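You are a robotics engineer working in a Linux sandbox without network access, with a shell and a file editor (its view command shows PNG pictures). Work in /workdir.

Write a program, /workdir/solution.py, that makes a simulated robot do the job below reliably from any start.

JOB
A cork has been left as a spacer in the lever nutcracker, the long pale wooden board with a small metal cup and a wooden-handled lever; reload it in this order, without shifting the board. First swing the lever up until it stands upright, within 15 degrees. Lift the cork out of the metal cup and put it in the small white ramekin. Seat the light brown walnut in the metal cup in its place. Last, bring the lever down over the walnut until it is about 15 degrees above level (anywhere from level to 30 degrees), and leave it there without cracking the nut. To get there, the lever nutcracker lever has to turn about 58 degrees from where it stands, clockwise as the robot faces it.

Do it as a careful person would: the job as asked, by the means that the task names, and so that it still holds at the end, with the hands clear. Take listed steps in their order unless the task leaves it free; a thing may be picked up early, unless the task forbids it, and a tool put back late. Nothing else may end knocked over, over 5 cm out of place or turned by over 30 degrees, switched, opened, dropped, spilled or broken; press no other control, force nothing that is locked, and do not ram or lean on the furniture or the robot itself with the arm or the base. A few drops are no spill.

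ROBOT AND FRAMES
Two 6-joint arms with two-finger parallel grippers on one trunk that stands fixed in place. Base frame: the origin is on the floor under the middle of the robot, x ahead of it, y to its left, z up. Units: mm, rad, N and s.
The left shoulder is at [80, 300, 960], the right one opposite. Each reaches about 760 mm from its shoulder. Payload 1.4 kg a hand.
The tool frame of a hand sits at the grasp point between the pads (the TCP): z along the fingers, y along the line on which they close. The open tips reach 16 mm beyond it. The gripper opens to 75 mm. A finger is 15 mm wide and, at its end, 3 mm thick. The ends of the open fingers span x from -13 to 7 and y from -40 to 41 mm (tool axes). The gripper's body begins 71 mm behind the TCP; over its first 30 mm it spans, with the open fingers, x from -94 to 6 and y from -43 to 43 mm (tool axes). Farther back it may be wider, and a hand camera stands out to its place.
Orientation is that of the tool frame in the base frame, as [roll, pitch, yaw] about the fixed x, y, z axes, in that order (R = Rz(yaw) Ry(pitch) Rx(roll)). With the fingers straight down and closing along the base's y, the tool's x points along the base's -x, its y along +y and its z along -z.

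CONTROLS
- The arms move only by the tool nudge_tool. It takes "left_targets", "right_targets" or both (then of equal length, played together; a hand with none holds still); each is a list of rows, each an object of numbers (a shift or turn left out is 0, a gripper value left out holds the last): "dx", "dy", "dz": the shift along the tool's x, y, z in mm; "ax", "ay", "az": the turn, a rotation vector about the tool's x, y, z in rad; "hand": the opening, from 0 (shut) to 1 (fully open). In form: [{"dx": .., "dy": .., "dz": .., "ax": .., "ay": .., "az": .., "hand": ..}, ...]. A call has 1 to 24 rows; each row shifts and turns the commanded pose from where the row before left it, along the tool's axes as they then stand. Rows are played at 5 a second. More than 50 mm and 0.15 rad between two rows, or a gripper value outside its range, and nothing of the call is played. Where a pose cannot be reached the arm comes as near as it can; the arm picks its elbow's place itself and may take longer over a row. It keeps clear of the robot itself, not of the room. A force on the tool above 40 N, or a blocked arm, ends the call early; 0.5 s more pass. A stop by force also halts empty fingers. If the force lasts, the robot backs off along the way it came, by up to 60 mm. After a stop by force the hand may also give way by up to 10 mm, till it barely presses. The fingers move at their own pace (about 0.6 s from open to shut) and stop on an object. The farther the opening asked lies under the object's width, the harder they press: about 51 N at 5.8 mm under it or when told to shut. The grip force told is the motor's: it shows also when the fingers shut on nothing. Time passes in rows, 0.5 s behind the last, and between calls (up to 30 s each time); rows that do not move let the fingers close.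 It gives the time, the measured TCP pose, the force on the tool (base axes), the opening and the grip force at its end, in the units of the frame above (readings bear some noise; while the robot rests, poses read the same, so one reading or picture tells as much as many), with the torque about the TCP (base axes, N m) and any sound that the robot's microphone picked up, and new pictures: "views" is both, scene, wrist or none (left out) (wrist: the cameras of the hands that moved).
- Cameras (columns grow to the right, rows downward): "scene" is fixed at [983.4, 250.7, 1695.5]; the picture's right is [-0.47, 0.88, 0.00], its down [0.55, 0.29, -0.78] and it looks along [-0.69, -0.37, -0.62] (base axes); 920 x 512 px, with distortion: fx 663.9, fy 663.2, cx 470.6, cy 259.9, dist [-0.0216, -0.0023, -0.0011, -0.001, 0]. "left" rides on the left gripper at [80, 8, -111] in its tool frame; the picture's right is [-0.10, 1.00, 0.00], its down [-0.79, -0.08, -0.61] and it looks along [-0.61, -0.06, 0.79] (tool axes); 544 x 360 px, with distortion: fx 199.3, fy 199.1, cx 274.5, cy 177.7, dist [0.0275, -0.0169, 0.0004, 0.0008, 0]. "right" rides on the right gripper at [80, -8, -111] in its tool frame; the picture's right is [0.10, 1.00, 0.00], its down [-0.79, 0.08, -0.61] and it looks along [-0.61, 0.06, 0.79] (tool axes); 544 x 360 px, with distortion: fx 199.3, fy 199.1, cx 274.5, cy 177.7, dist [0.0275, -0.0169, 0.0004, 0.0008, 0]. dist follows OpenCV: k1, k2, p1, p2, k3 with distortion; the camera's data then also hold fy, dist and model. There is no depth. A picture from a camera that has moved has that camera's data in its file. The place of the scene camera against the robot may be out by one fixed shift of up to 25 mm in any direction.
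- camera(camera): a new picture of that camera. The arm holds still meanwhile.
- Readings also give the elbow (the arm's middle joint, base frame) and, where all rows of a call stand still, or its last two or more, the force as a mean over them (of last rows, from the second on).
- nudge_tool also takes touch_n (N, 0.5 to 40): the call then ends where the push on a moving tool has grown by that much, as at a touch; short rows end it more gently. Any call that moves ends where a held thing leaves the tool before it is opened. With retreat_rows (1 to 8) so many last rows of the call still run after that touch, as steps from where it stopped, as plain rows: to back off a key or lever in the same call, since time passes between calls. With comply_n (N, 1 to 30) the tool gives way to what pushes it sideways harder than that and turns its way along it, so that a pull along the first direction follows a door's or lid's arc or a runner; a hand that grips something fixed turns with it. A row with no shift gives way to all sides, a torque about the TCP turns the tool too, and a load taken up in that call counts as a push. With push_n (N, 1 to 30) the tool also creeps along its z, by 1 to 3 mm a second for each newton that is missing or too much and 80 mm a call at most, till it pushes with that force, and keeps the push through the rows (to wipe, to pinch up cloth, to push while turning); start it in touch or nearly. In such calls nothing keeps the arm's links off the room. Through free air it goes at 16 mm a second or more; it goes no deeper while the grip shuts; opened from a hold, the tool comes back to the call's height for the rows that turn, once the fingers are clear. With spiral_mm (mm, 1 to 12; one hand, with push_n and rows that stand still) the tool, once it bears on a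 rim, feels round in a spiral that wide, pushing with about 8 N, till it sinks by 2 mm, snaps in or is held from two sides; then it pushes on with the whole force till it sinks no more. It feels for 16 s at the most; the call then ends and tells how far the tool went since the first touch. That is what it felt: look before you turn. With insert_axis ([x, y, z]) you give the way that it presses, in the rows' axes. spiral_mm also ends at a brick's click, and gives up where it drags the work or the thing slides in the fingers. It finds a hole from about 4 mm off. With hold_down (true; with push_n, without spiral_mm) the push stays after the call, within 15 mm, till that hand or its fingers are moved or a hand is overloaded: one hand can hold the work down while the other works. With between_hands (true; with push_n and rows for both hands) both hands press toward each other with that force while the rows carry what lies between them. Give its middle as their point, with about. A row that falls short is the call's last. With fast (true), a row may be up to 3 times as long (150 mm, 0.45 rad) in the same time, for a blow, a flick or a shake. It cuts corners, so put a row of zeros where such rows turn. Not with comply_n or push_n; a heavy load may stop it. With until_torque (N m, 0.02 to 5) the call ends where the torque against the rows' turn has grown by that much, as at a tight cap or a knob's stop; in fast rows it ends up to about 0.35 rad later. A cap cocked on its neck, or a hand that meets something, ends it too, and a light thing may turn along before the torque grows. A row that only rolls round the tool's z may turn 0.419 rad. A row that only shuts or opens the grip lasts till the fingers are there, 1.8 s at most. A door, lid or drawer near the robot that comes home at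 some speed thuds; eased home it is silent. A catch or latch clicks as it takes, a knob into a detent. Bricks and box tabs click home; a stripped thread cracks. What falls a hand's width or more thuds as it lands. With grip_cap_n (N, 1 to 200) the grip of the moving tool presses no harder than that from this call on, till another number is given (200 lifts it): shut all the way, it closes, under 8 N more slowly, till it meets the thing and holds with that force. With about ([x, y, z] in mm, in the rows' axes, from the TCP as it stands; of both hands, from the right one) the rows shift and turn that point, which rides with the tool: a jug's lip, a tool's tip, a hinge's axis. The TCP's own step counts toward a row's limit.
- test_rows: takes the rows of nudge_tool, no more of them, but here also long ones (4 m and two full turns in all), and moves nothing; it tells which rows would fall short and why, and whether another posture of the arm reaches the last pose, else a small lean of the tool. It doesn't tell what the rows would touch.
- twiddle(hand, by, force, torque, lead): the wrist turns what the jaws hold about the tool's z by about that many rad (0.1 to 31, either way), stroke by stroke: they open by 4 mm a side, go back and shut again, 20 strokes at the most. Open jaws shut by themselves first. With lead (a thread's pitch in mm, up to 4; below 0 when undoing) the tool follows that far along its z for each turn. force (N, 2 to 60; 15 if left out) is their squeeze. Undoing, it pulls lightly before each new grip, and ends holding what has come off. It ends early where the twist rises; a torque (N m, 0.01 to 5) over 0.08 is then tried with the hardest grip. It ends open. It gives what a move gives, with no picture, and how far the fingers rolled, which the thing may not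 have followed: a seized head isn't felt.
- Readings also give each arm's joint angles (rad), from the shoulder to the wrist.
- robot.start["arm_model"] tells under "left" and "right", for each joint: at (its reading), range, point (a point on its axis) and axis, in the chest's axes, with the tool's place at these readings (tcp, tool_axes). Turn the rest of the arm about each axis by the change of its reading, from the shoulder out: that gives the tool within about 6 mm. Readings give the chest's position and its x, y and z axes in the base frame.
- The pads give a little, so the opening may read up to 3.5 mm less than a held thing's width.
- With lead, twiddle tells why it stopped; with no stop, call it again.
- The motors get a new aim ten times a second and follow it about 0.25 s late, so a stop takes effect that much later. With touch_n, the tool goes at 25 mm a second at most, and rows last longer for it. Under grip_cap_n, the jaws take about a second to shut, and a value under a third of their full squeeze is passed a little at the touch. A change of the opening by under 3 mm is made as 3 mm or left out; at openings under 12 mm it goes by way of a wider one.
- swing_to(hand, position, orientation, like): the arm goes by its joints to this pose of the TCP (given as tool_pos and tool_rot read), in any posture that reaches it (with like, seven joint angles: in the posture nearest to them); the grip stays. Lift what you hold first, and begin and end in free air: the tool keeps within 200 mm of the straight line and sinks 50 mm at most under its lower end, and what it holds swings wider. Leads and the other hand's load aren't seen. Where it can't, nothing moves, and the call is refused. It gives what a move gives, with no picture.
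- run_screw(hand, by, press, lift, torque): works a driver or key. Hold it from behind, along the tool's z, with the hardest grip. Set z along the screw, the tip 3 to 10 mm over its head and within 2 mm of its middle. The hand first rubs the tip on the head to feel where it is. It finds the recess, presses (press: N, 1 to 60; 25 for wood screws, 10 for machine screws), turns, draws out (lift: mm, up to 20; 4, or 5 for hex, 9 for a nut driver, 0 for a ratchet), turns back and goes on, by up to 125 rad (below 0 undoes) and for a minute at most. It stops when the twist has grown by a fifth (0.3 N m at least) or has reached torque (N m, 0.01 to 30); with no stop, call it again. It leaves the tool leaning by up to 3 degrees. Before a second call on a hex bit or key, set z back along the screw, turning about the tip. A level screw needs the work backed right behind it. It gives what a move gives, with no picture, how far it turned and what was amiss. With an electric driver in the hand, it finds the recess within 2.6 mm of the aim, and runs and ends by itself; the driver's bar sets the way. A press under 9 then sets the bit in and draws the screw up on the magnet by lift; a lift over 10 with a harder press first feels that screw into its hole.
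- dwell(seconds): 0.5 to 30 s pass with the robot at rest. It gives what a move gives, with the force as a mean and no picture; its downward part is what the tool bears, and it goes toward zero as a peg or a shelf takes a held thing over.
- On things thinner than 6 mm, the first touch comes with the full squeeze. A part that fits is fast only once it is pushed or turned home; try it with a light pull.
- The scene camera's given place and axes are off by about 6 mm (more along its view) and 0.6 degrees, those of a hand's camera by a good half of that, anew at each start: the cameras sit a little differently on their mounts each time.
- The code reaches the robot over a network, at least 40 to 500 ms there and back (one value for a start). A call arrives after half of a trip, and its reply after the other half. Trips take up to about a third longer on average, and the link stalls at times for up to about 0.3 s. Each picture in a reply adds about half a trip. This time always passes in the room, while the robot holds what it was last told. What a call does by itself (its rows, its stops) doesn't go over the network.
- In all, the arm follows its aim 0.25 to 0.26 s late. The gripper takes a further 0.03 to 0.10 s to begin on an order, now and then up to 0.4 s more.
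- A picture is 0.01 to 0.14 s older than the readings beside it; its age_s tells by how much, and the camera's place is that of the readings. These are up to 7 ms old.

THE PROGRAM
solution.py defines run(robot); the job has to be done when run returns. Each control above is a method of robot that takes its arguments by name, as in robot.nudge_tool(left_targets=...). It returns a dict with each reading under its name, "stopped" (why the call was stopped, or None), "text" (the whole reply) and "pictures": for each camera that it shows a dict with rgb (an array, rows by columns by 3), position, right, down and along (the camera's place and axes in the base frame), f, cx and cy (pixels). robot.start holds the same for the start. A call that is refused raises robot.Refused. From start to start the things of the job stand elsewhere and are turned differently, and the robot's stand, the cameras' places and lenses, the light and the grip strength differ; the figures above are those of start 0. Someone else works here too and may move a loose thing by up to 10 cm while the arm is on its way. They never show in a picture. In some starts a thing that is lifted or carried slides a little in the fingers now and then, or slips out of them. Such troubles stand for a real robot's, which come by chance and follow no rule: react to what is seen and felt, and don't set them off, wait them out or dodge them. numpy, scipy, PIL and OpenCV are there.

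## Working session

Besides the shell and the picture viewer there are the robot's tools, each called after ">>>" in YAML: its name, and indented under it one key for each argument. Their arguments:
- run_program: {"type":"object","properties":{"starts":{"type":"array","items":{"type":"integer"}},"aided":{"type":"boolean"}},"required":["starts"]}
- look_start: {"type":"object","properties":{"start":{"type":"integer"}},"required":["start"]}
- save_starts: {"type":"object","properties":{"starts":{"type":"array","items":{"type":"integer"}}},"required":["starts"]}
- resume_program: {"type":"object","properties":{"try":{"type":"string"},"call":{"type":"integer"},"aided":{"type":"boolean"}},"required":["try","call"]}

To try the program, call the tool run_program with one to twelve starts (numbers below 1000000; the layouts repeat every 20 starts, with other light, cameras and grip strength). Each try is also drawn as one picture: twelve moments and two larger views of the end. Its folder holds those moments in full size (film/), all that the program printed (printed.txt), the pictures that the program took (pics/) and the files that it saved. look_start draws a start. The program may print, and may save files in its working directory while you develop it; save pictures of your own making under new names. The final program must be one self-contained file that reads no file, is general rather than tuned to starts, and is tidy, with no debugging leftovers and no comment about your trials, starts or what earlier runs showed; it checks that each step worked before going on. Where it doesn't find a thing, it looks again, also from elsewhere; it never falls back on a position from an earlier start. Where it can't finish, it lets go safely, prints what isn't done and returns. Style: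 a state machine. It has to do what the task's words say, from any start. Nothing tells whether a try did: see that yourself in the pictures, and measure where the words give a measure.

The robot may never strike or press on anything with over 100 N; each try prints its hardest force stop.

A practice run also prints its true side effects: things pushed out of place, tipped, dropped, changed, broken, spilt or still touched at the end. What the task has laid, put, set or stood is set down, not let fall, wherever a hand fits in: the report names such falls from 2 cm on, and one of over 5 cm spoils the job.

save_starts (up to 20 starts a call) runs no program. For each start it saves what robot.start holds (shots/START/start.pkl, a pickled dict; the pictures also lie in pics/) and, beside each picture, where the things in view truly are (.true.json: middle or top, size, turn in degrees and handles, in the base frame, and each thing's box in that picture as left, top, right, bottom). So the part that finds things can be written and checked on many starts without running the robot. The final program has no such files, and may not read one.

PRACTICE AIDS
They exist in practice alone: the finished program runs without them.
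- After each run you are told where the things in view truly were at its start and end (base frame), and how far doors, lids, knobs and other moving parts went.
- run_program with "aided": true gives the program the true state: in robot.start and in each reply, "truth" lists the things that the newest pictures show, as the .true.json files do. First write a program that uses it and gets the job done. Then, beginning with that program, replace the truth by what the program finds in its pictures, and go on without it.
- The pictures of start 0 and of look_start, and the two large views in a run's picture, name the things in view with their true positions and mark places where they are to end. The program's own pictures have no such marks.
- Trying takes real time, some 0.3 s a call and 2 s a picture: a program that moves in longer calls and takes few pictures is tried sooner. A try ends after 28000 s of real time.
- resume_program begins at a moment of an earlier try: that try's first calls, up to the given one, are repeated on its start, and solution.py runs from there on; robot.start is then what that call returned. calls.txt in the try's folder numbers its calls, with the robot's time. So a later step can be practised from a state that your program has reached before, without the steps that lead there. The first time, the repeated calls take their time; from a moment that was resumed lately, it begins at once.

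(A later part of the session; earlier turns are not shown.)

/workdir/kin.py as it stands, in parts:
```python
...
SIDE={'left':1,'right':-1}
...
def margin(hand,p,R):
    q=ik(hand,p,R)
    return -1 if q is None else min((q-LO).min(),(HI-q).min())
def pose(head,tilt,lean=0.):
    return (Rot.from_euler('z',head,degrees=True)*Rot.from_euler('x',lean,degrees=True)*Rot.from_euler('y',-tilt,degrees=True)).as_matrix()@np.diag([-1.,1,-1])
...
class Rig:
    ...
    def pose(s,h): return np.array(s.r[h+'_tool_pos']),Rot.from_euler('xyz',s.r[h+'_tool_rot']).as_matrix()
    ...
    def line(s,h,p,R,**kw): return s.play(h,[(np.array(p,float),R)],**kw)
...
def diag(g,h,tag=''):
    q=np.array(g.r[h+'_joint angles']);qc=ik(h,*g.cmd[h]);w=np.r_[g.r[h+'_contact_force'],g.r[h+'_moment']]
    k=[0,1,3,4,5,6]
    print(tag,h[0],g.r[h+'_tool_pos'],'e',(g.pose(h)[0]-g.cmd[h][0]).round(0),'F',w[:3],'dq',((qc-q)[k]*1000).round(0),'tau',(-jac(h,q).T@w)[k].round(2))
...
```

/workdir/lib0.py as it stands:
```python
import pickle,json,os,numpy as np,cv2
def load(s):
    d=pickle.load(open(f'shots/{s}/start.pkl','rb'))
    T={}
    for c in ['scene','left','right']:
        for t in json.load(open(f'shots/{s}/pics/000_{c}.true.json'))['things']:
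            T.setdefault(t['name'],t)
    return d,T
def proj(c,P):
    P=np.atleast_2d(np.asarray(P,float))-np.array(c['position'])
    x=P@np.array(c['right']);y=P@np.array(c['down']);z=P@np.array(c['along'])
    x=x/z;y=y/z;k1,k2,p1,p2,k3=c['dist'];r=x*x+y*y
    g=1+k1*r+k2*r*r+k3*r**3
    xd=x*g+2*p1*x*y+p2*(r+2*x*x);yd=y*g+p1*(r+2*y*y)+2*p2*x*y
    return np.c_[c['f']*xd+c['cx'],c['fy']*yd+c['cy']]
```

```bash
cd /workdir
python3 -c "
from lib0 import *
D=[r for t,r in pickle.load(open('runs/003_start0/data.pkl','rb')) if t=='view']
ims=[]
for r in (D[2],D[4],D[5]):
    c=r['pictures']['right'];u,v=proj(c,[560,-215,965])[0].astype(int)
    ims.append(cv2.resize(c['rgb'][v-55:v+45,u-55:u+60,::-1][::-1,::-1],None,fx=5,fy=5,interpolation=cv2.INTER_CUBIC))
cv2.imwrite('v/z.png',np.hstack(ims))
print([t for t in D[2]['truth'] if t['name'] in('walnut','bottle cork')])
"
```

```text
[{'name': 'bottle cork', 'centre': [560.0, -203.0, 955.0], 'size': [22.0, 21.0, 40.0], 'yaw': 90.0, 'tilt': 0, 'foot_top_z': [935.0, 975.0]}, {'name': 'walnut', 'centre': [439.0, -168.0, 924.0], 'size': [34.0, 31.0, 31.0], 'yaw': -165.0, 'tilt': 22, 'foot_top_z': [902.0, 945.0]}]
```

View /workdir/v/z.png

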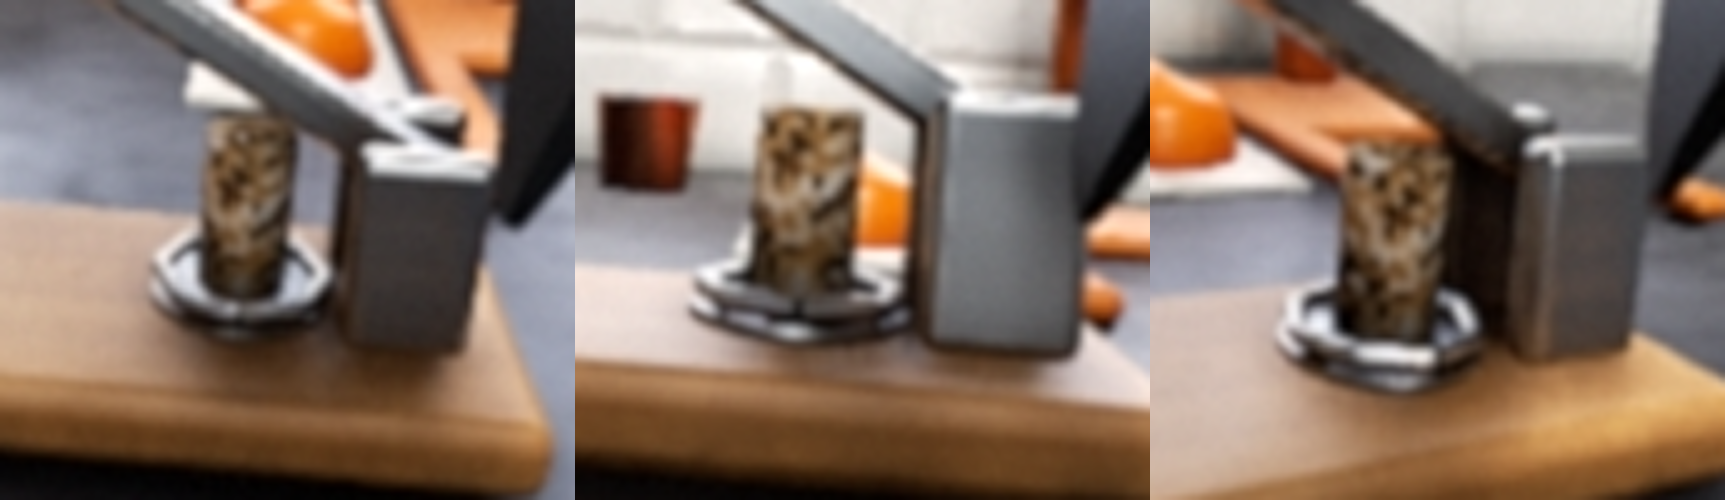

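```bash
cd /workdir; cat > plan0.py <<'E'
from kin import *
from lib0 import *
def hand_pts(h,w):
    P=[]
    for z,xb,t in [(-20,-35,11),(-30,-46,14),(-40,-58,17),(-48,-72,20),(-55,-92,23),(-70,-92,23)]:
        for x in np.linspace(xb,7,int((7-xb)/10)+2):
            for s in (-1,1): P+= [(x,s*(w/2+t),z,0),(x,s*w/2,z,0)]
    for x in np.linspace(-94,6,11):
        for y in np.linspace(-43,43,9):
            if x in(-94,6) or abs(y)==43: P+=[(x,y,-68,0),(x,y,-90,0)]
    P+=[(-44,0,z,30) for z in (-110,-135,-160,-185)]+[(-83,0,-100,16)]
    P+=[(89,9*SIDE[h],-123,18)]+[(x,5*SIDE[h],-123,7) for x in (0,15,30,45,60,75)]
    return np.array(P,float)
def box(P,c,half):
    d=abs(P-c)-half; return np.linalg.norm(np.maximum(d,0),axis=1)+np.minimum(d.max(1),0)
def seg(P,a,b,r):
    a=np.array(a,float);b=np.array(b,float);t=np.clip((P-a)@(b-a)/((b-a)@(b-a)),0,1);return np.linalg.norm(P-a-t[:,None]*(b-a),axis=1)-r
def world(P,o,ang,T):
    Q=P-o;a=np.radians(ang);u=np.array([0,np.cos(a),np.sin(a)]);L=(Q-[0,0,60])@np.array([[1,0,0],u,np.cross([1,0,0],u)]).T
    return np.array([Q[:,2]-5,box(Q,[0,118,10],[45,147.5,10])-3,box(Q,[0,0,45],[22,14,25]),box(L,[0,85,0],[9,90,5]),seg(L,[0,175,0],[0,255,0],12),
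       np.linalg.norm(P-T['walnut']['centre'],axis=1)-20,np.linalg.norm(P-T['lime']['centre'],axis=1)-32,box(P,T['ramekin']['centre'],[43,43,25])]).min(0)
if __name__=='__main__':
  for s in [0,1,2,3,6,7,9,12,13,14,16,17,18,19]:
    d,T=load(s);o=np.array(T['lever nutcracker lever']['pivot'])-[0,0,60];out=f'{s} {o[:2]}'
    for what,h,w,z,leans in [('cork','left',38,53,[0]),('cork','right',38,53,[0]),('nut','right',40,46,[0]),('nut','right',40,46,[0,-10,-20]),('nut','left',40,46,[0,-10,-20])]:
        H=hand_pts(h,w);best=(-99,)
        T2=dict(T); 
        if what=='nut':T2['walnut']={'centre':[0,0,0]}
        for hd in range(-120,121,10):
          for tl in range(-30,71,5):
            for ln in leans:
              R=pose(hd,tl,ln);p=o+[0,38,z]-4*R[:,2]
              if min(margin(h,p,R),margin(h,p+[0,0,25],R))<0.03: continue
              c=min((world(H[:,:3]@R.T+p+[0,0,dz],o,92,T2)-H[:,3]).min() for dz in (0,25))
              best=max(best,(round(c),hd,tl,ln))
        out+=f' | {what} {h[0]} {best}'
    print(out)
E
time python3 plan0.py
```

```text
0 [ 560. -241.] | cork l (-10, -30, 70, 0) | cork r (22, -60, 55, 0) | nut r (18, -60, 55, 0) | nut r (20, 90, -5, -20) | nut l (-5, -20, 65, -20)
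1 [560. -46.] | cork l (20, -60, 55, 0) | cork r (5, -20, 60, 0) | nut r (4, -20, 60, 0) | nut r (5, -20, 60, -10) | nut l (24, 90, -15, -20)
2 [ 560. -146.] | cork l (20, -60, 55, 0) | cork r (15, -40, 60, 0) | nut r (9, -40, 60, 0) | nut r (14, 90, 10, -20) | nut l (20, -50, 55, -20)
3 [ 510. -194.] | cork l (20, -60, 55, 0) | cork r (18, -50, 55, 0) | nut r (14, -50, 55, 0) | nut r (20, 90, -5, -20) | nut l (21, -50, 50, -20)
6 [ 560. -269.] | cork l (-99,) | cork r (22, -60, 55, 0) | nut r (18, -60, 55, 0) | nut r (20, 90, -5, -20) | nut l (-18, -30, 70, -20)
7 [ 560. -194.] | cork l (16, -50, 60, 0) | cork r (18, -50, 55, 0) | nut r (14, -50, 55, 0) | nut r (20, 90, -5, -20) | nut l (14, -30, 55, -20)
9 [560. -46.] | cork l (20, -60, 55, 0) | cork r (5, -20, 60, 0) | nut r (4, -20, 60, 0) | nut r (5, -20, 60, -10) | nut l (24, 90, -15, -20)
12 [ 560. -180.] | cork l (16, -50, 60, 0) | cork r (18, -50, 55, 0) | nut r (14, -50, 55, 0) | nut r (18, 90, 0, -20) | nut l (18, -40, 55, -20)
13 [ 560. -210.] | cork l (3, -20, 65, 0) | cork r (18, -50, 55, 0) | nut r (14, -50, 55, 0) | nut r (20, 90, -5, -20) | nut l (9, -40, 60, 0)
14 [510. -46.] | cork l (25, -90, 50, 0) | cork r (10, -30, 60, 0) | nut r (6, -30, 60, 0) | nut r (9, -20, 60, -20) | nut l (22, 90, -20, -20)
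16 [560. -46.] | cork l (20, -60, 55, 0) | cork r (5, -20, 60, 0) | nut r (4, -20, 60, 0) | nut r (5, -20, 60, -10) | nut l (24, 90, -15, -20)
17 [ 660. -194.] | cork l (-99,) | cork r (10, -30, 60, 0) | nut r (6, -30, 60, 0) | nut r (9, -20, 60, -20) | nut l (-99,)
18 [ 510. -153.] | cork l (20, -60, 55, 0) | cork r (18, -50, 55, 0) | nut r (14, -50, 55, 0) | nut r (20, 90, -5, -20) | nut l (21, -50, 50, -20)
19 [560.  -2.] | cork l (21, -80, 50, 0) | cork r (3, -10, 60, 0) | nut r (-1, -10, 60, 0) | nut r (2, -10, 60, -10) | nut l (24, 90, -15, -20)
real	0m12.687s
user	0m12.729s
sys	0m0.096s
```

```bash
cd /workdir; python3 -c "
from lib0 import *
from kin import *
ims=[]
for s in range(20):
    if s==5: continue
    d,T=load(s)
    for h in ['left','right']:
        c=d['pictures'][h];R=Rot.from_euler('xyz',d[h+'_tool_rot']).as_matrix();p=d[h+'_tool_pos']
        if s<5: print(s,h,(R.T@(c['position']-p)).round(1),(R.T@c['along']).round(3),(R.T@c['right']).round(3),c['f'],c['cx'],c['cy'],c['dist'])
        if h=='right' and s<13:
            im=cv2.resize((255*(c['rgb'][:,:,::-1]/255.)**.7).astype(np.uint8),None,fx=1.2,fy=1.2)
            for sg in (-1,1):
                cv2.polylines(im,[(proj(c,np.array([[7,37.5*sg,-58],[7,37.5*sg,16],[7,40*sg,16],[7,60.5*sg,-58],[-92,60.5*sg,-62]])@R.T+p)*1.2).astype(int)],False,(0,0,255),1)
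            ims.append(im[150:410,100:530])
cv2.imwrite('v/z.png',np.vstack([np.hstack(ims[i:i+4]) for i in (0,4,8)]))
"
```

```text
0 left [  79.9    7.9 -110.6] [-0.608 -0.06   0.791] [-0.097  0.995  0.001] 199.3 274.5 177.7 [ 0.0275 -0.0169  0.0004  0.0008  0.    ]
0 right [  79.4   -7.4 -111.8] [-0.609  0.061  0.791] [ 0.1    0.995 -0.   ] 199.3 274.5 177.7 [ 0.0275 -0.0169  0.0004  0.0008  0.    ]
1 left [  80.4    8.1 -110.7] [-0.609 -0.061  0.791] [-0.099  0.995  0.   ] 199.3 274.5 177.7 [ 0.0275 -0.0169  0.0004  0.0008  0.    ]
1 right [  79.3   -7.3 -111.9] [-0.61  0.06  0.79] [0.098 0.995 0.   ] 199.3 274.5 177.7 [ 0.0275 -0.0169  0.0004  0.0008  0.    ]
2 left [  80.3    7.8 -110. ] [-0.61 -0.06  0.79] [-0.097  0.995  0.   ] 199.3 274.5 177.7 [ 0.0275 -0.0169  0.0004  0.0008  0.    ]
2 right [  79.5   -7.7 -111.7] [-0.61  0.06  0.79] [ 0.098  0.995 -0.   ] 199.3 274.5 177.7 [ 0.0275 -0.0169  0.0004  0.0008  0.    ]
3 left [  80.5    7.9 -110.5] [-0.611 -0.06   0.789] [-0.1    0.995 -0.002] 199.3 274.5 177.7 [ 0.0275 -0.0169  0.0004  0.0008  0.    ]
3 right [  79.2   -7.4 -111.6] [-0.61  0.06  0.79] [ 0.096  0.995 -0.002] 199.3 274.5 177.7 [ 0.0275 -0.0169  0.0004  0.0008  0.    ]
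4 left [  80.3    7.7 -110.3] [-0.609 -0.059  0.791] [-0.097  0.995 -0.   ] 199.3 274.5 177.7 [ 0.0275 -0.0169  0.0004  0.0008  0.    ]
4 right [  79.2   -7.5 -111.9] [-0.609  0.06   0.791] [ 0.098  0.995 -0.   ] 199.3 274.5 177.7 [ 0.0275 -0.0169  0.0004  0.0008  0.    ]
```

View /workdir/v/z.png

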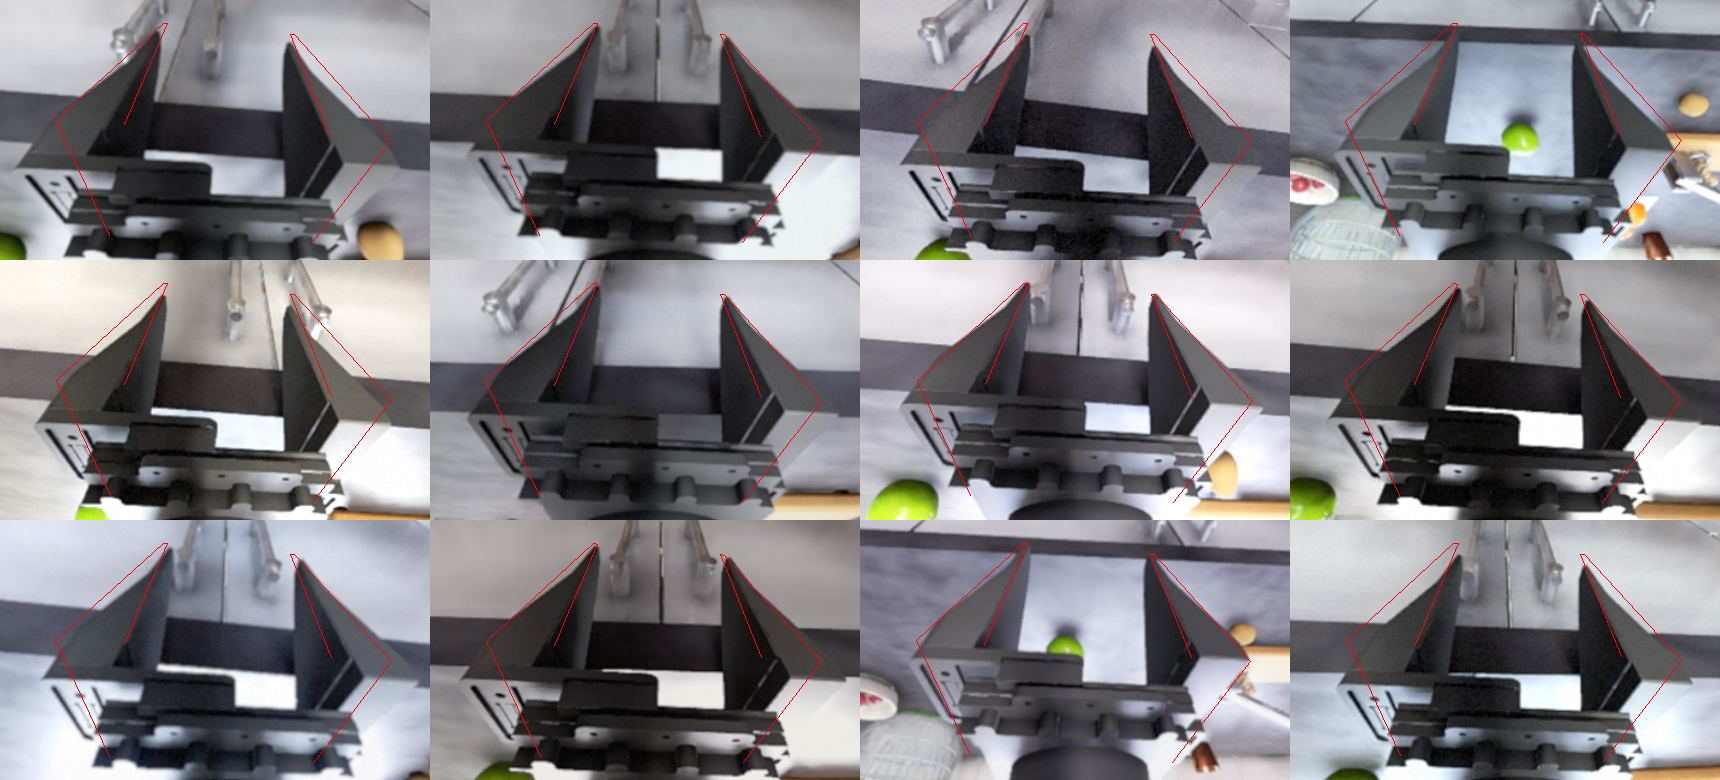

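```bash
cd /workdir; mkdir -p src; cat > src/a_head.py <<'E'
"""Reload the lever nutcracker: lever up, cork into the ramekin, walnut into the cup, lever down.

Lengths are in mm, forces in N, angles in rad unless a name says degrees. Poses are 4x4 matrices.
The nutcracker's frame lies on the counter under the hinge: x across the board, y along it, z up.
"""
import itertools
from dataclasses import dataclass

import cv2
import numpy as np
from scipy.ndimage import map_coordinates
from scipy.spatial.distance import cdist
from scipy.spatial.transform import Rotation

X, Y, Z = np.eye(3)

# The things of the job.
BOARD_MIDDLE, BOARD_HALF = np.array([0, 118, 10.0]), np.array([45, 147.5, 10.0])
PIVOT = np.array([0, 0, 60.0])
CUP_FLOOR = np.array([0, 38, 25.0])
CUP_RADIUS, CUP_RIM = 22.0, 31.0
HANDLE_FROM, HANDLE_TO, HANDLE_RADIUS = 165.0, 265.0, 12.0
LEVER_LOWEST, LEVER_HIGHEST = np.radians([-6, 95])
CORK_RADIUS, CORK_LENGTH = 10.75, 40.0
WALNUT_RADIUS = 15.5
RAMEKIN_RADIUS, RAMEKIN_HEIGHT, RAMEKIN_FLOOR = 42.5, 45.0, 7.0


class Setback(Exception):
    """A step did not work out; the state machine lets go, looks again and retries."""


# ---------------------------------------------------------------- geometry

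def pose_of(rotation, position):
    rotation, position = np.asarray(rotation), np.asarray(position)
    pose = np.zeros(np.broadcast_shapes(rotation.shape[:-2], position.shape[:-1]) + (4, 4))
    pose[..., :3, :3], pose[..., :3, 3], pose[..., 3, 3] = rotation, position, 1
    return pose


def turn(vector):
    return Rotation.from_rotvec(vector).as_matrix()


def turn_vector(rotation):
    return Rotation.from_matrix(rotation).as_rotvec()


def to_outer(pose, points):
    return np.asarray(points) @ pose[:3, :3].T + pose[:3, 3]


def to_inner(pose, points):
    return (np.asarray(points) - pose[:3, 3]) @ pose[:3, :3]


def shifted(pose, shift):
    return pose_of(pose[..., :3, :3], pose[..., :3, 3] + shift)


def length(vectors):
    return np.linalg.norm(vectors, axis=-1)


def unit(vectors):
    return vectors / length(vectors)[..., None]


def attitude(heading, tilt, lean=0.0):
    """Tool axes with the fingers tilted from straight down toward a heading (all in degrees)."""
    heading, tilt, lean = np.radians([heading, tilt, lean])
    return turn(heading * Z) @ turn(lean * X) @ turn(-tilt * Y) @ np.diag([-1.0, 1.0, -1.0])


def attitudes(headings, tilts, leans=(0,)):
    return np.array([attitude(*angles) for angles in itertools.product(headings, tilts, leans)])


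def lever_frame(angle):
    """The lever in the nutcracker's frame: y along it, z the way in which it rises."""
    return pose_of(turn(angle * X), PIVOT)


def box_distance(points, middle, half):
    beyond = np.abs(points - middle) - half
    return length(np.maximum(beyond, 0)) + np.minimum(beyond.max(-1), 0)


def ring_distance(points, foot, inner, outer, height):
    """Distance from an upright tube."""
    section = np.stack([length((points - foot)[..., :2]), (points - foot)[..., 2]], -1)
    return box_distance(section, [(outer + inner) / 2, height / 2], [(outer - inner) / 2, height / 2])


E
cat > src/b_arm.py <<'E'
# ---------------------------------------------------------------- the arms

SHOULDER_OFFSET, UPPER_ARM, FOREARM, FOREARM_BEND, WRIST = 20.0, 264.0, 252.3, 0.2402, 74.0
TCP_FROM_WRIST = np.array([44.0, 0.0, 166.5])
JOINT_LOW = np.array([-2.2, -1.2, 0.58, -1.5, -1.45, -2.0])
JOINT_HIGH = np.array([2.2, 2.0, 2.8, 1.5, 1.45, 2.0])
JOINT_STIFFNESS = np.array([80.0, 80.0, 80.0, 10.0, 10.0, 10.0]) * 1000
JOINT_FRICTION = np.array([0.004, 0.007, 0.007, 0.005, 0.005, 0.004])
FULL_OPENING = 75.0
# A finger's cross sections: tool z, tool x of its back edge, thickness. Its front edge is straight.
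FINGER = [(16, -4, 3), (0, -17, 6), (-10, -26, 8), (-20, -35, 11), (-30, -46, 14), (-40, -58, 17),
          (-48, -72, 20), (-55, -92, 22), (-68, -92, 22)]
FINGER_FRONT = 7.0


def hand_balls(sign, opening):
    """Balls (x, y, z, radius) in the tool's frame that outline the fingers, the body and the camera."""
    balls = [(x, side * (opening / 2 + thickness), z, 0)
             for z, back, thickness in FINGER for side in (-1, 1)
             for x in np.linspace(back, FINGER_FRONT, int((FINGER_FRONT - back) / 16) + 2)]
    for z in (-68, -90):
        balls += [(x, y, z, 0) for x in np.linspace(-94, 6, 8) for y in (-43, 43)]
        balls += [(x, y, z, 0) for x in (-94, 6) for y in np.linspace(-29, 29, 5)]
    balls += [(-44, 0, z, 31) for z in (-105, -130, -155, -180)] + [(-83, 0, -100, 16)]
    balls += [(x, sign * 5, -123, 8) for x in range(0, 80, 18)] + [(89, sign * 9, -123, 18)]
    return np.array(balls, float)


class Arm:
    """Kinematics and motion of one arm. The joints act as springs between command and reading."""

    def __init__(self, rig, side):
        self.rig, self.side = rig, side
        self.sign = 1 if side == "left" else -1
        self.base = np.array([60.0, 300.0 * self.sign, 0.0]) + rig.reading["chest position"]
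        self.command = self.joints
        self.lead_up, self.lead_down = JOINT_FRICTION.copy(), -JOINT_FRICTION

    @property
    def pose(self):
        reading = self.rig.reading
        return pose_of(Rotation.from_euler("xyz", reading[self.side + "_tool_rot"]).as_matrix(),
                       reading[self.side + "_tool_pos"])

    @property
    def joints(self):
        return self.solve(self.pose)

    @property
    def opening(self):
        return self.rig.reading[self.side + "_width"]

    def solve(self, pose):
        """Swivel, shoulder, elbow, wrist pitch, yaw and roll; the elbow is straight if out of reach."""
        tool_x, tool_z = pose[..., :3, 0], pose[..., :3, 2]
        wrist = pose[..., :3, 3] - pose[..., :3, :3] @ TCP_FROM_WRIST - self.base
        ahead = unit(wrist * [1, 1, 0])
        yaw = np.arcsin(np.clip((tool_z * np.cross(Z, ahead)).sum(-1), -1, 1))
        pitch = np.arctan2((tool_z * ahead).sum(-1), tool_z[..., 2]) % (2 * np.pi)
        out = length(wrist[..., :2]) - SHOULDER_OFFSET - WRIST * np.sin(pitch)
        up = wrist[..., 2] - WRIST * np.cos(pitch)
        bend = np.arccos(np.clip((out ** 2 + up ** 2 - UPPER_ARM ** 2 - FOREARM ** 2)
                                 / (2 * UPPER_ARM * FOREARM), -1, 1))
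        shoulder = np.arctan2(out, up) - np.arctan2(FOREARM * np.sin(bend), UPPER_ARM + FOREARM * np.cos(bend))
        elbow = bend + FOREARM_BEND
        unrolled = np.cos(pitch)[..., None] * ahead - np.sin(pitch)[..., None] * Z
        roll = np.arctan2((np.cross(unrolled, tool_x) * tool_z).sum(-1), (unrolled * tool_x).sum(-1))
        swivel = np.arctan2(ahead[..., 1], ahead[..., 0])
        return np.stack([swivel, shoulder, elbow, pitch - shoulder - elbow, yaw, roll], -1)

    @staticmethod
    def room(joints):
        """How far the joints are from their limits; below 0 the pose is not to be used."""
        return np.minimum(joints - JOINT_LOW, JOINT_HIGH - joints).min(-1)

    def chain(self, joints):
        """The tool's pose, and the places of shoulder, elbow, pitch joint and yaw motor."""
        swivel, shoulder, elbow, wrist, yaw, roll = np.moveaxis(joints, -1, 0)[..., None]
        ahead = np.cos(swivel) * X + np.sin(swivel) * Y

        def along(angle):
            return np.sin(angle) * ahead + np.cos(angle) * Z

        pitch = shoulder + elbow + wrist
        at_shoulder = self.base + SHOULDER_OFFSET * ahead
        at_elbow = at_shoulder + UPPER_ARM * along(shoulder)
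        at_pitch = at_elbow + FOREARM * along(shoulder + elbow - FOREARM_BEND)
        at_wrist = at_pitch + WRIST * along(pitch)
        unrolled = along(pitch + np.pi / 2)
        tool_z = np.cos(yaw) * along(pitch) + np.sin(yaw) * np.cross(Z, ahead)
        tool_x = np.cos(roll) * unrolled + np.sin(roll) * np.cross(tool_z, unrolled)
        axes = np.stack([tool_x, np.cross(tool_z, tool_x), tool_z], -1)
        return pose_of(axes, at_wrist + axes @ TCP_FROM_WRIST), (at_shoulder, at_elbow, at_pitch, at_wrist - 63 * unrolled)

    def tool_at(self, joints):
        return self.chain(joints)[0]

    def balls(self, joints, opening):
        """Middles and radii of balls that outline the whole arm; the first ones are the fingertips."""
        pose, (shoulder, elbow, pitch, motor) = self.chain(joints)
        hand = hand_balls(self.sign, opening)
        links = [motor] + [a + (b - a) * share for a, b in ((shoulder, elbow), (elbow, pitch))
                           for share in (0.2, 0.4, 0.6, 0.8, 1.0)]
        middles = hand[:, :3] @ np.swapaxes(pose[..., :3, :3], -1, -2) + pose[..., None, :3, 3]
        return np.concatenate([middles, np.stack(links, -2)], -2), np.r_[hand[:, 3], np.full(len(links), 44.0)]

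    def pressing(self, pose, force, point):
        """The joint command that makes the arm, held at a pose, exert a force at a point."""
        joints, step = self.solve(pose), 1e-5
        local = np.append(to_inner(pose, point), 1)
        motion = (self.tool_at(joints + step * np.eye(6)) - self.tool_at(joints)) @ local / step
        return joints + motion[:, :3] @ force / JOINT_STIFFNESS

    def follow(self, path, pace):
        """Command a path of joint values, easing in and out, at about pace mm a row."""
        path = np.vstack([self.command, path])
        fine = np.vstack([np.linspace(a, b, 12, endpoint=False) for a, b in zip(path, path[1:])] + [path[-1]])
        poses = self.tool_at(fine)
        steps = np.linalg.inv(poses[:-1]) @ poses[1:]
        effort = np.maximum(length(steps[:, :3, 3]), 340 * length(turn_vector(steps[:, :3, :3])))
        way = np.r_[0, np.cumsum(effort + 1e-9)]
        count = int(way[-1] / pace) + (3 if way[-1] > pace else 1)
        speed = np.minimum(np.minimum(np.arange(count), np.arange(count)[::-1]) + 1, 3)
        marks = np.r_[0, np.cumsum(speed)] / speed.sum() * way[-1]
        stations = np.stack([np.interp(marks, way, column) for column in fine.T], -1)
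        poses = self.tool_at(stations)
        steps = np.linalg.inv(poses[:-1]) @ poses[1:]
        rows = [dict(zip(("dx", "dy", "dz", "ax", "ay", "az"), row))
                for row in np.hstack([steps[:, :3, 3], turn_vector(steps[:, :3, :3])]).tolist()]
        for first in range(0, len(rows), 24):
            reply = self.rig.nudge(**{self.side + "_targets": rows[first:first + 24]})
            if reply["stopped"] or "out of reach" in reply["text"]:
                self.command = self.joints
                raise Setback(f"the {self.side} arm was held up ({reply['stopped'] or reply['text']})")
        self.command = path[-1]

    def straight(self, goal, pace=15.0):
        """Move the tool along a straight line."""
        start = self.pose
        shares = np.linspace(0, 1, 7)[1:, None]
        rotation = start[:3, :3] @ turn(shares * turn_vector(start[:3, :3].T @ goal[:3, :3]))
        path = self.solve(pose_of(rotation, start[:3, 3] + shares * (goal[:3, 3] - start[:3, 3])))
        self.follow(path, pace)

    def settle(self, goal, tolerance=1.0):
        """Bring the reading onto a nearby goal, leading each joint by what its friction takes."""
        wanted = self.solve(goal)
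        for _ in range(5):
            if length(self.pose[:3, 3] - goal[:3, 3]) < tolerance:
                break
            before = self.joints
            lag, lead = wanted - before, self.command - before
            lead = np.where(lag > 0, np.maximum(lead, self.lead_up), np.minimum(lead, self.lead_down))
            lead = np.where(np.abs(lag) < 0.0007, (self.lead_up + self.lead_down) / 2, lead)
            self.follow(wanted + np.clip(lead, -0.035, 0.035), 6.0)
            moved, lead = self.joints - before, self.command - self.joints
            self.lead_up = np.where(moved > 0.002, lead, self.lead_up)
            self.lead_down = np.where(moved < -0.002, lead, self.lead_down)

    def go_exactly(self, goal, pace=15.0):
        self.straight(goal, pace)
        self.settle(goal)

    def set_fingers(self, opening, force=200.0):
        self.rig.nudge(**{self.side + "_targets": [{"hand": opening / FULL_OPENING}, {}, {}]}, grip_cap_n=force)


E
cat > src/d_plan.py <<'E'
# ---------------------------------------------------------------- planning

@dataclass
class Thing:
    """A loose thing: its middle, the height of what it rests on and, for the cork, its axis."""
    middle: np.ndarray
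    axis: np.ndarray = None


class World:
    """What is known of the counter, in the base frame."""

    def __init__(self):
        self.cracker = None
        self.lever = None
        self.things = {}
        self.clutter = []

    @property
    def counter(self):
        return self.cracker[2, 3]

    def gaps(self, points, ignore=(), levers=None):
        """Distances of points from the things that stand on the counter, and from what lies flat."""
        local = to_inner(self.cracker, points)
        flat = np.minimum(local[..., 2], box_distance(local, BOARD_MIDDLE, BOARD_HALF))
        standing = [box_distance(local, [0, 0, 45], [22, 14, 25]), 160 - local[..., 0]]
        for angle in [self.lever] if levers is None else levers:
            on_lever = to_inner(lever_frame(angle), local)
            standing += [box_distance(on_lever, [0, 80, 0], [9, 85, 5]),
                         box_distance(on_lever, [0, 212, 0], [0, 45, 0]) - HANDLE_RADIUS - 1]
        for name, thing in self.things.items():
            if name == "ramekin":
                foot = thing.middle - RAMEKIN_HEIGHT / 2 * Z
                standing.append(ring_distance(points, foot, RAMEKIN_RADIUS - 5, RAMEKIN_RADIUS, RAMEKIN_HEIGHT))
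            elif name not in ignore:
                standing.append(length(points - thing.middle) - 22)
        standing += [length(points - middle) - radius for middle, radius in self.clutter]
        return np.min(standing, 0), flat


TIP_BALLS = 10


def clearance(world, arm, joints, opening, ignore=(), levers=None, tips_down=False):
    """The least gap between the arm and the world. With tips_down the fingertips may near the surface."""
    middles, radii = arm.balls(joints, opening)
    standing, flat = world.gaps(middles, ignore, levers)
    if tips_down:
        flat = flat + np.where(length(middles - arm.tool_at(joints)[..., None, :3, 3]) < 50, 18, 0)
    return (np.minimum(standing, flat - 4) - radii).min(-1)


def gap_between(arm, joints, opening, other, other_joints, other_opening):
    """The least gap between each of one arm's postures and all given postures of the other."""
    middles, radii = arm.balls(np.atleast_2d(joints), opening)
    others, other_radii = other.balls(np.atleast_2d(other_joints), other_opening)
    other_radii = np.tile(other_radii, len(others))
    return np.array([((cdist(one, others.reshape(-1, 3)) - other_radii).min(1) - radii).min() for one in middles])


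def find_route(world, arm, other, goal, ignore=()):
    """Joint waypoints to a goal that keep the arm and its load clear of the world and the other arm."""
    start = arm.joints

    def gaps(joints):
        load = np.minimum(*world.gaps(arm.tool_at(joints)[:, :3, 3], ignore)) - 25
        return np.min([clearance(world, arm, joints, arm.opening, ignore), load,
                       gap_between(arm, joints, arm.opening, other, other.joints, other.opening) - 35], 0)

    end_gaps = gaps(np.array([start, goal])) - 3
    end_places = arm.balls(np.array([start, goal]), arm.opening)[0]

    def is_clear(a, b):
        joints = np.linspace(a, b, int(np.abs(b - a).max() / 0.05) + 3)
        gone = length(arm.balls(joints, arm.opening)[0][:, None] - end_places).mean(-1)
        return np.all(gaps(joints) >= np.minimum((end_gaps + 0.12 * gone).min(1), 35))

    if is_clear(start, goal):
        return np.array([goal])
    random = np.random.default_rng(0)
    shares = random.uniform(0, 1, (500, 1))
    vias = start + shares * (goal - start) + random.normal(0, 0.4, (500, 6)) * random.uniform(0.2, 1, (500, 1))
    vias = vias[(arm.room(vias) > 0) & (arm.tool_at(vias)[:, 0, 3] > 250)]
    vias = vias[gaps(vias) > 30]
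    detours = length(arm.balls(vias, arm.opening)[0][:, None] - end_places).mean(-1).sum(-1)
    for via in vias[np.argsort(detours)]:
        if is_clear(start, via) and is_clear(via, goal):
            return np.array([via, goal])
    raise Setback(f"there is no clear way for the {arm.side} arm")


@dataclass
class Reach:
    """A way to bring a point between the fingers down onto a target."""
    arm: Arm
    axes: np.ndarray
    gap: float
    merit: float


HOVER = 70.0


def hover_pose(axes, target, grip, height):
    """The tool's pose with its point grip so far above a target, and drawn back a little on the way."""
    back = axes[..., :, 2] * [1, 1, 0] * max(height - 25, 0) * 0.6
    return pose_of(axes, target - axes @ grip + height * Z - back)


def plan_reach(world, arm, target, grip, opening, choices, ignore):
    """Of the given tool attitudes, the one that reaches a target from above with the most room."""
    joints = arm.solve(np.stack([hover_pose(choices, target, grip, height) for height in (0, 25, HOVER)], 1))
    room = arm.room(joints).min(1)
    choices, joints, room = choices[room > 0], joints[room > 0], room[room > 0]
    if not len(choices):
        return Reach(arm, None, -np.inf, -np.inf)
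    gap = clearance(world, arm, joints, opening, ignore, tips_down=True).min(1)
    camera_height = choices[:, 2] @ [80, 0, -111]
    merit = (np.minimum(gap, 16) + 0.15 * np.minimum(gap, 30) + 15 * np.minimum(room, 0.2)
             + 0.05 * np.minimum(camera_height, 80) - np.abs(joints[:, 0, 4:]).sum(1))
    best = merit.argmax()
    return Reach(arm, choices[best], gap[best], merit[best])


LEVER_GRIP_RADIUS = 205.0
PRESSING_TIP = np.array([4.0, 0.0, 16.0])


def lever_grip(cracker, angle, back=0.0):
    """The right hand's pose on the handle, with the fingers across it."""
    slant = np.radians(15)
    axes = turn(slant * Z) @ np.column_stack([-Y, -Z, X])
    return cracker @ lever_frame(angle) @ pose_of(axes, LEVER_GRIP_RADIUS * Y + (10 - back) * axes[:, 2])


def plan_hold(world, left, right, lowest, force):
    """The left hand's pose for pressing on the board's free end, clear of the lever and the right hand."""
    levers = lowest + np.radians([0, 12, 24, 40])
    sweep = right.solve(np.array([lever_grip(world.cracker, angle) for angle in levers]
                                 + [lever_grip(world.cracker, lowest, 65)]))
    choices = attitudes(range(-90, 61, 15), range(-10, 61, 10), range(-50, 1, 10))
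    spots = to_outer(world.cracker, [[-10, 240, 20], [-22, 245, 20]])
    poses = np.concatenate([pose_of(choices, spot - choices @ PRESSING_TIP) for spot in spots])
    joints = left.solve(np.stack([poses, shifted(poses, 50 * Z)], 1))
    room = left.room(joints).min(1)
    poses, joints, room = poses[room > 0.05], joints[room > 0.05], room[room > 0.05]
    usable = [left.room(left.pressing(pose, -force * Z, to_outer(pose, PRESSING_TIP))) > 0.03 for pose in poses]
    poses, joints, room = poses[usable], joints[usable], room[usable]
    if not len(poses):
        raise Setback("the left hand cannot reach the board")
    gap = np.minimum(clearance(world, left, joints, 0, levers=levers, tips_down=True).min(1) + 0,
                     gap_between(left, joints[:, 0], 0, right, sweep, FULL_OPENING) - 45)
    others = gap_between(left, joints[:, 0], 0, right, sweep, FULL_OPENING)
    standing = (world.gaps(left.balls(joints, 0)[0], levers=levers)[0] - left.balls(joints, 0)[1]).min((1, 2))
    merit = gap + 0.5 * np.minimum(standing, 30) + 0.2 * np.minimum(others, 80) + 15 * np.minimum(room, 0.2) - 15 * poses[:, 2, 2] - np.abs(joints[:, 0, 5])
    best = merit.argmax()
    return poses[best], (gap[best], standing[best], others[best], joints[best, 0])


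E
cat > t_plan.py <<'E'
from lib0 import load
import time
for f in ['a_head','b_arm','d_plan']: exec(open(f'src/{f}.py').read())
np.set_printoptions(suppress=True,precision=2,linewidth=200)
class Rig: pass
def ht(r):
    if r.axes is None: return None
    z=r.axes[:,2];y=r.axes[:,1];return f"{r.gap:.0f}(h{np.degrees(np.arctan2(-y[0],y[1])):.0f} t{np.degrees(np.arccos(-z[2])):.0f} l{np.degrees(np.arcsin(y[2])):.0f})"
for s in range(20):
    if s==5: continue
    d,T=load(s);rig=Rig();rig.reading=d;L,R=Arm(rig,'left'),Arm(rig,'right')
    w=World();w.cracker=pose_of(np.eye(3),np.array(T['lever nutcracker lever']['pivot'])-PIVOT);w.lever=np.radians(94)
    w.things={n:Thing(np.array(T[n]['centre'])) for n in ['ramekin','walnut']};w.clutter=[(np.array(T['lime']['centre']),32)]
    t=time.time();P,i=plan_hold(w,L,R,np.radians(15),25)
    o=f"{s} hold z{P[:3,2]} g{i[0]:.0f} s{i[1]:.0f} o{i[2]:.0f} lev {R.room(R.solve(np.array([lever_grip(w.cracker,a) for a in (0.2,.5,1,1.7)]))).min():.2f}"
    cup=to_outer(w.cracker,CUP_FLOOR);A=attitudes(range(-120,121,10),range(-10,64,4));B=attitudes(range(-120,121,10),range(-10,64,4),(0,-10))
    for a in (L,R):
        c=plan_reach(w,a,cup+28*Z,np.array([-3,0,4.]),38,A,())
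        r=plan_reach(w,a,w.things['ramekin'].middle+12*Z,np.array([-3,0,4.]),34,turn(np.radians(np.arange(0,360,10))[:,None]*Z)@c.axes,()) if c.axes is not None else c
        o+=f" |{a.side[0]} cork {ht(c)} ram {ht(r)} nut {ht(plan_reach(w,a,w.things['walnut'].middle,np.array([0,0,8.]),52,A,('walnut',)))} cup {ht(plan_reach(w,a,cup+18*Z,np.array([0,0,8.]),40,B,('walnut',)))}"
    print(o)
E
time python3 t_plan.py
```

```text
0 hold z[ 0.23 -0.74 -0.63] g-21 s16 o24 lev 0.46 |l cork None ram None nut 17(h-50 t42 l0) cup None |r cork 0(h-40 t46 l0) ram 0(h50 t46 l0) nut 19(h20 t14 l0) cup -0(h-10 t35 l-10)
1 hold z[ 0.26 -0.83 -0.49] g-22 s12 o23 lev 0.45 |l cork 7(h-70 t54 l0) ram -0(h-0 t54 l0) nut 18(h-30 t22 l0) cup 8(h-70 t50 l0) |r cork -1(h-10 t54 l0) ram None nut 18(h40 t30 l0) cup -1(h-10 t59 l-10)
2 hold z[ 0.1  -0.94 -0.32] g-16 s14 o29 lev 0.59 |l cork 4(h-60 t58 l0) ram -0(h-0 t58 l0) nut None cup 5(h-60 t58 l0) |r cork -1(h-30 t50 l0) ram None nut 18(h-0 t18 l0) cup -0(h-10 t47 l-10)
3 hold z[ 0.04 -0.87 -0.49] g-11 s-0 o34 lev 0.44 |l cork 4(h-60 t54 l0) ram -0(h-10 t54 l0) nut 17(h-60 t46 l0) cup 5(h-60 t54 l0) |r cork 0(h-40 t46 l0) ram None nut 17(h10 t18 l0) cup -0(h-10 t35 l-10)
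4 hold z[ 0.1  -0.94 -0.32] g-16 s-1 o29 lev 0.59 |l cork 4(h-60 t58 l0) ram -0(h-10 t58 l0) nut None cup 5(h-60 t58 l0) |r cork -0(h-30 t54 l0) ram None nut 19(h-0 t14 l0) cup -0(h-10 t47 l-10)
6 hold z[ 0.1  -0.94 -0.32] g-16 s-4 o29 lev 0.42 |l cork None ram None nut -3(h-60 t54 l0) cup None |r cork 2(h-50 t50 l0) ram None nut 19(h10 t10 l0) cup 3(h-50 t46 l0)
7 hold z[ 0.1  -0.94 -0.32] g-16 s-2 o29 lev 0.53 |l cork 3(h-60 t62 l0) ram -9(h-20 t62 l0) nut 17(h-50 t42 l0) cup 4(h-60 t62 l0) |r cork 1(h-40 t50 l0) ram None nut 19(h20 t14 l0) cup -0(h-10 t39 l-10)
8 hold z[ 0.23 -0.74 -0.63] g-21 s-1 o24 lev 0.47 |l cork None ram None nut None cup None |r cork 0(h-40 t46 l0) ram None nut 8(h50 t50 l0) cup -0(h-10 t39 l-10)
9 hold z[ 0.23 -0.74 -0.63] g-24 s24 o21 lev 0.45 |l cork 7(h-70 t54 l0) ram -0(h-0 t54 l0) nut 17(h-50 t34 l0) cup 8(h-70 t50 l0) |r cork -1(h-10 t54 l0) ram None nut 18(h30 t30 l0) cup -1(h-10 t59 l-10)
10 hold z[ 0.1  -0.94 -0.32] g-16 s14 o29 lev 0.54 |l cork 3(h-60 t62 l0) ram -9(h-30 t62 l0) nut None cup 4(h-60 t62 l0) |r cork 1(h-40 t54 l0) ram -0(h40 t54 l0) nut 19(h-10 t14 l0) cup -0(h-10 t43 l-10)
11 hold z[ 0.04 -0.87 -0.49] g-11 s-0 o34 lev 0.40 |l cork 4(h-60 t58 l0) ram -0(h-20 t58 l0) nut 17(h-50 t46 l0) cup 5(h-60 t58 l0) |r cork 3(h-50 t46 l0) ram None nut 17(h10 t26 l0) cup 7(h80 t17 l-10)
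12 hold z[ 0.23 -0.74 -0.63] g-21 s16 o24 lev 0.55 |l cork 3(h-60 t62 l0) ram -9(h-10 t62 l0) nut None cup 4(h-60 t62 l0) |r cork 1(h-40 t54 l0) ram -0(h50 t54 l0) nut 19(h-0 t14 l0) cup -0(h-10 t43 l-10)
13 hold z[ 0.2  -0.74 -0.64] g-22 s12 o23 lev 0.50 |l cork 1(h-50 t62 l0) ram -9(h-10 t62 l0) nut None cup 2(h-50 t62 l0) |r cork 1(h-40 t50 l0) ram None nut 19(h-0 t14 l0) cup -0(h-10 t39 l-10)
14 hold z[ 0.1  -0.82 -0.56] g-16 s10 o29 lev 0.57 |l cork 10(h-80 t50 l0) ram 0(h10 t50 l0) nut 18(h-50 t30 l0) cup 12(h-80 t46 l0) |r cork -1(h-10 t54 l0) ram None nut 19(h30 t10 l0) cup -0(h-10 t55 l-10)
15 hold z[ 0.23 -0.74 -0.63] g-21 s-2 o24 lev 0.58 |l cork 7(h-70 t54 l0) ram -0(h-0 t54 l0) nut -25(h-50 t62 l0) cup 6(h-70 t54 l0) |r cork -1(h-10 t54 l0) ram None nut 18(h10 t18 l0) cup -0(h-10 t55 l-10)
16 hold z[ 0.23 -0.74 -0.63] g-21 s-1 o24 lev 0.45 |l cork 7(h-70 t54 l0) ram -0(h-0 t54 l0) nut 18(h-40 t26 l0) cup 8(h-70 t50 l0) |r cork -1(h-10 t54 l0) ram None nut 18(h40 t22 l0) cup -1(h-10 t59 l-10)
17 hold z[ 0.77 -0.41 -0.49] g-41 s21 o4 lev 0.60 |l cork None ram None nut None cup None |r cork -1(h-10 t54 l0) ram None nut 18(h-0 t26 l0) cup -1(h-10 t59 l-10)
18 hold z[ 0.04 -0.87 -0.49] g-11 s-0 o34 lev 0.51 |l cork 7(h-70 t54 l0) ram -0(h-10 t54 l0) nut 18(h-50 t26 l0) cup 8(h-70 t50 l0) |r cork 1(h-40 t54 l0) ram None nut 18(h30 t18 l0) cup -0(h-10 t35 l-10)
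19 hold z[ 0.23 -0.74 -0.63] g-24 s24 o21 lev -0.09 |l cork 7(h-70 t50 l0) ram 0(h-10 t50 l0) nut 17(h-50 t38 l0) cup 8(h-70 t50 l0) |r cork -1(h-10 t62 l0) ram -9(h60 t62 l0) nut 19(h20 t10 l0) cup -2(h-10 t62 l0)
real	0m21.017s
user	0m20.471s
sys	0m0.616s
```

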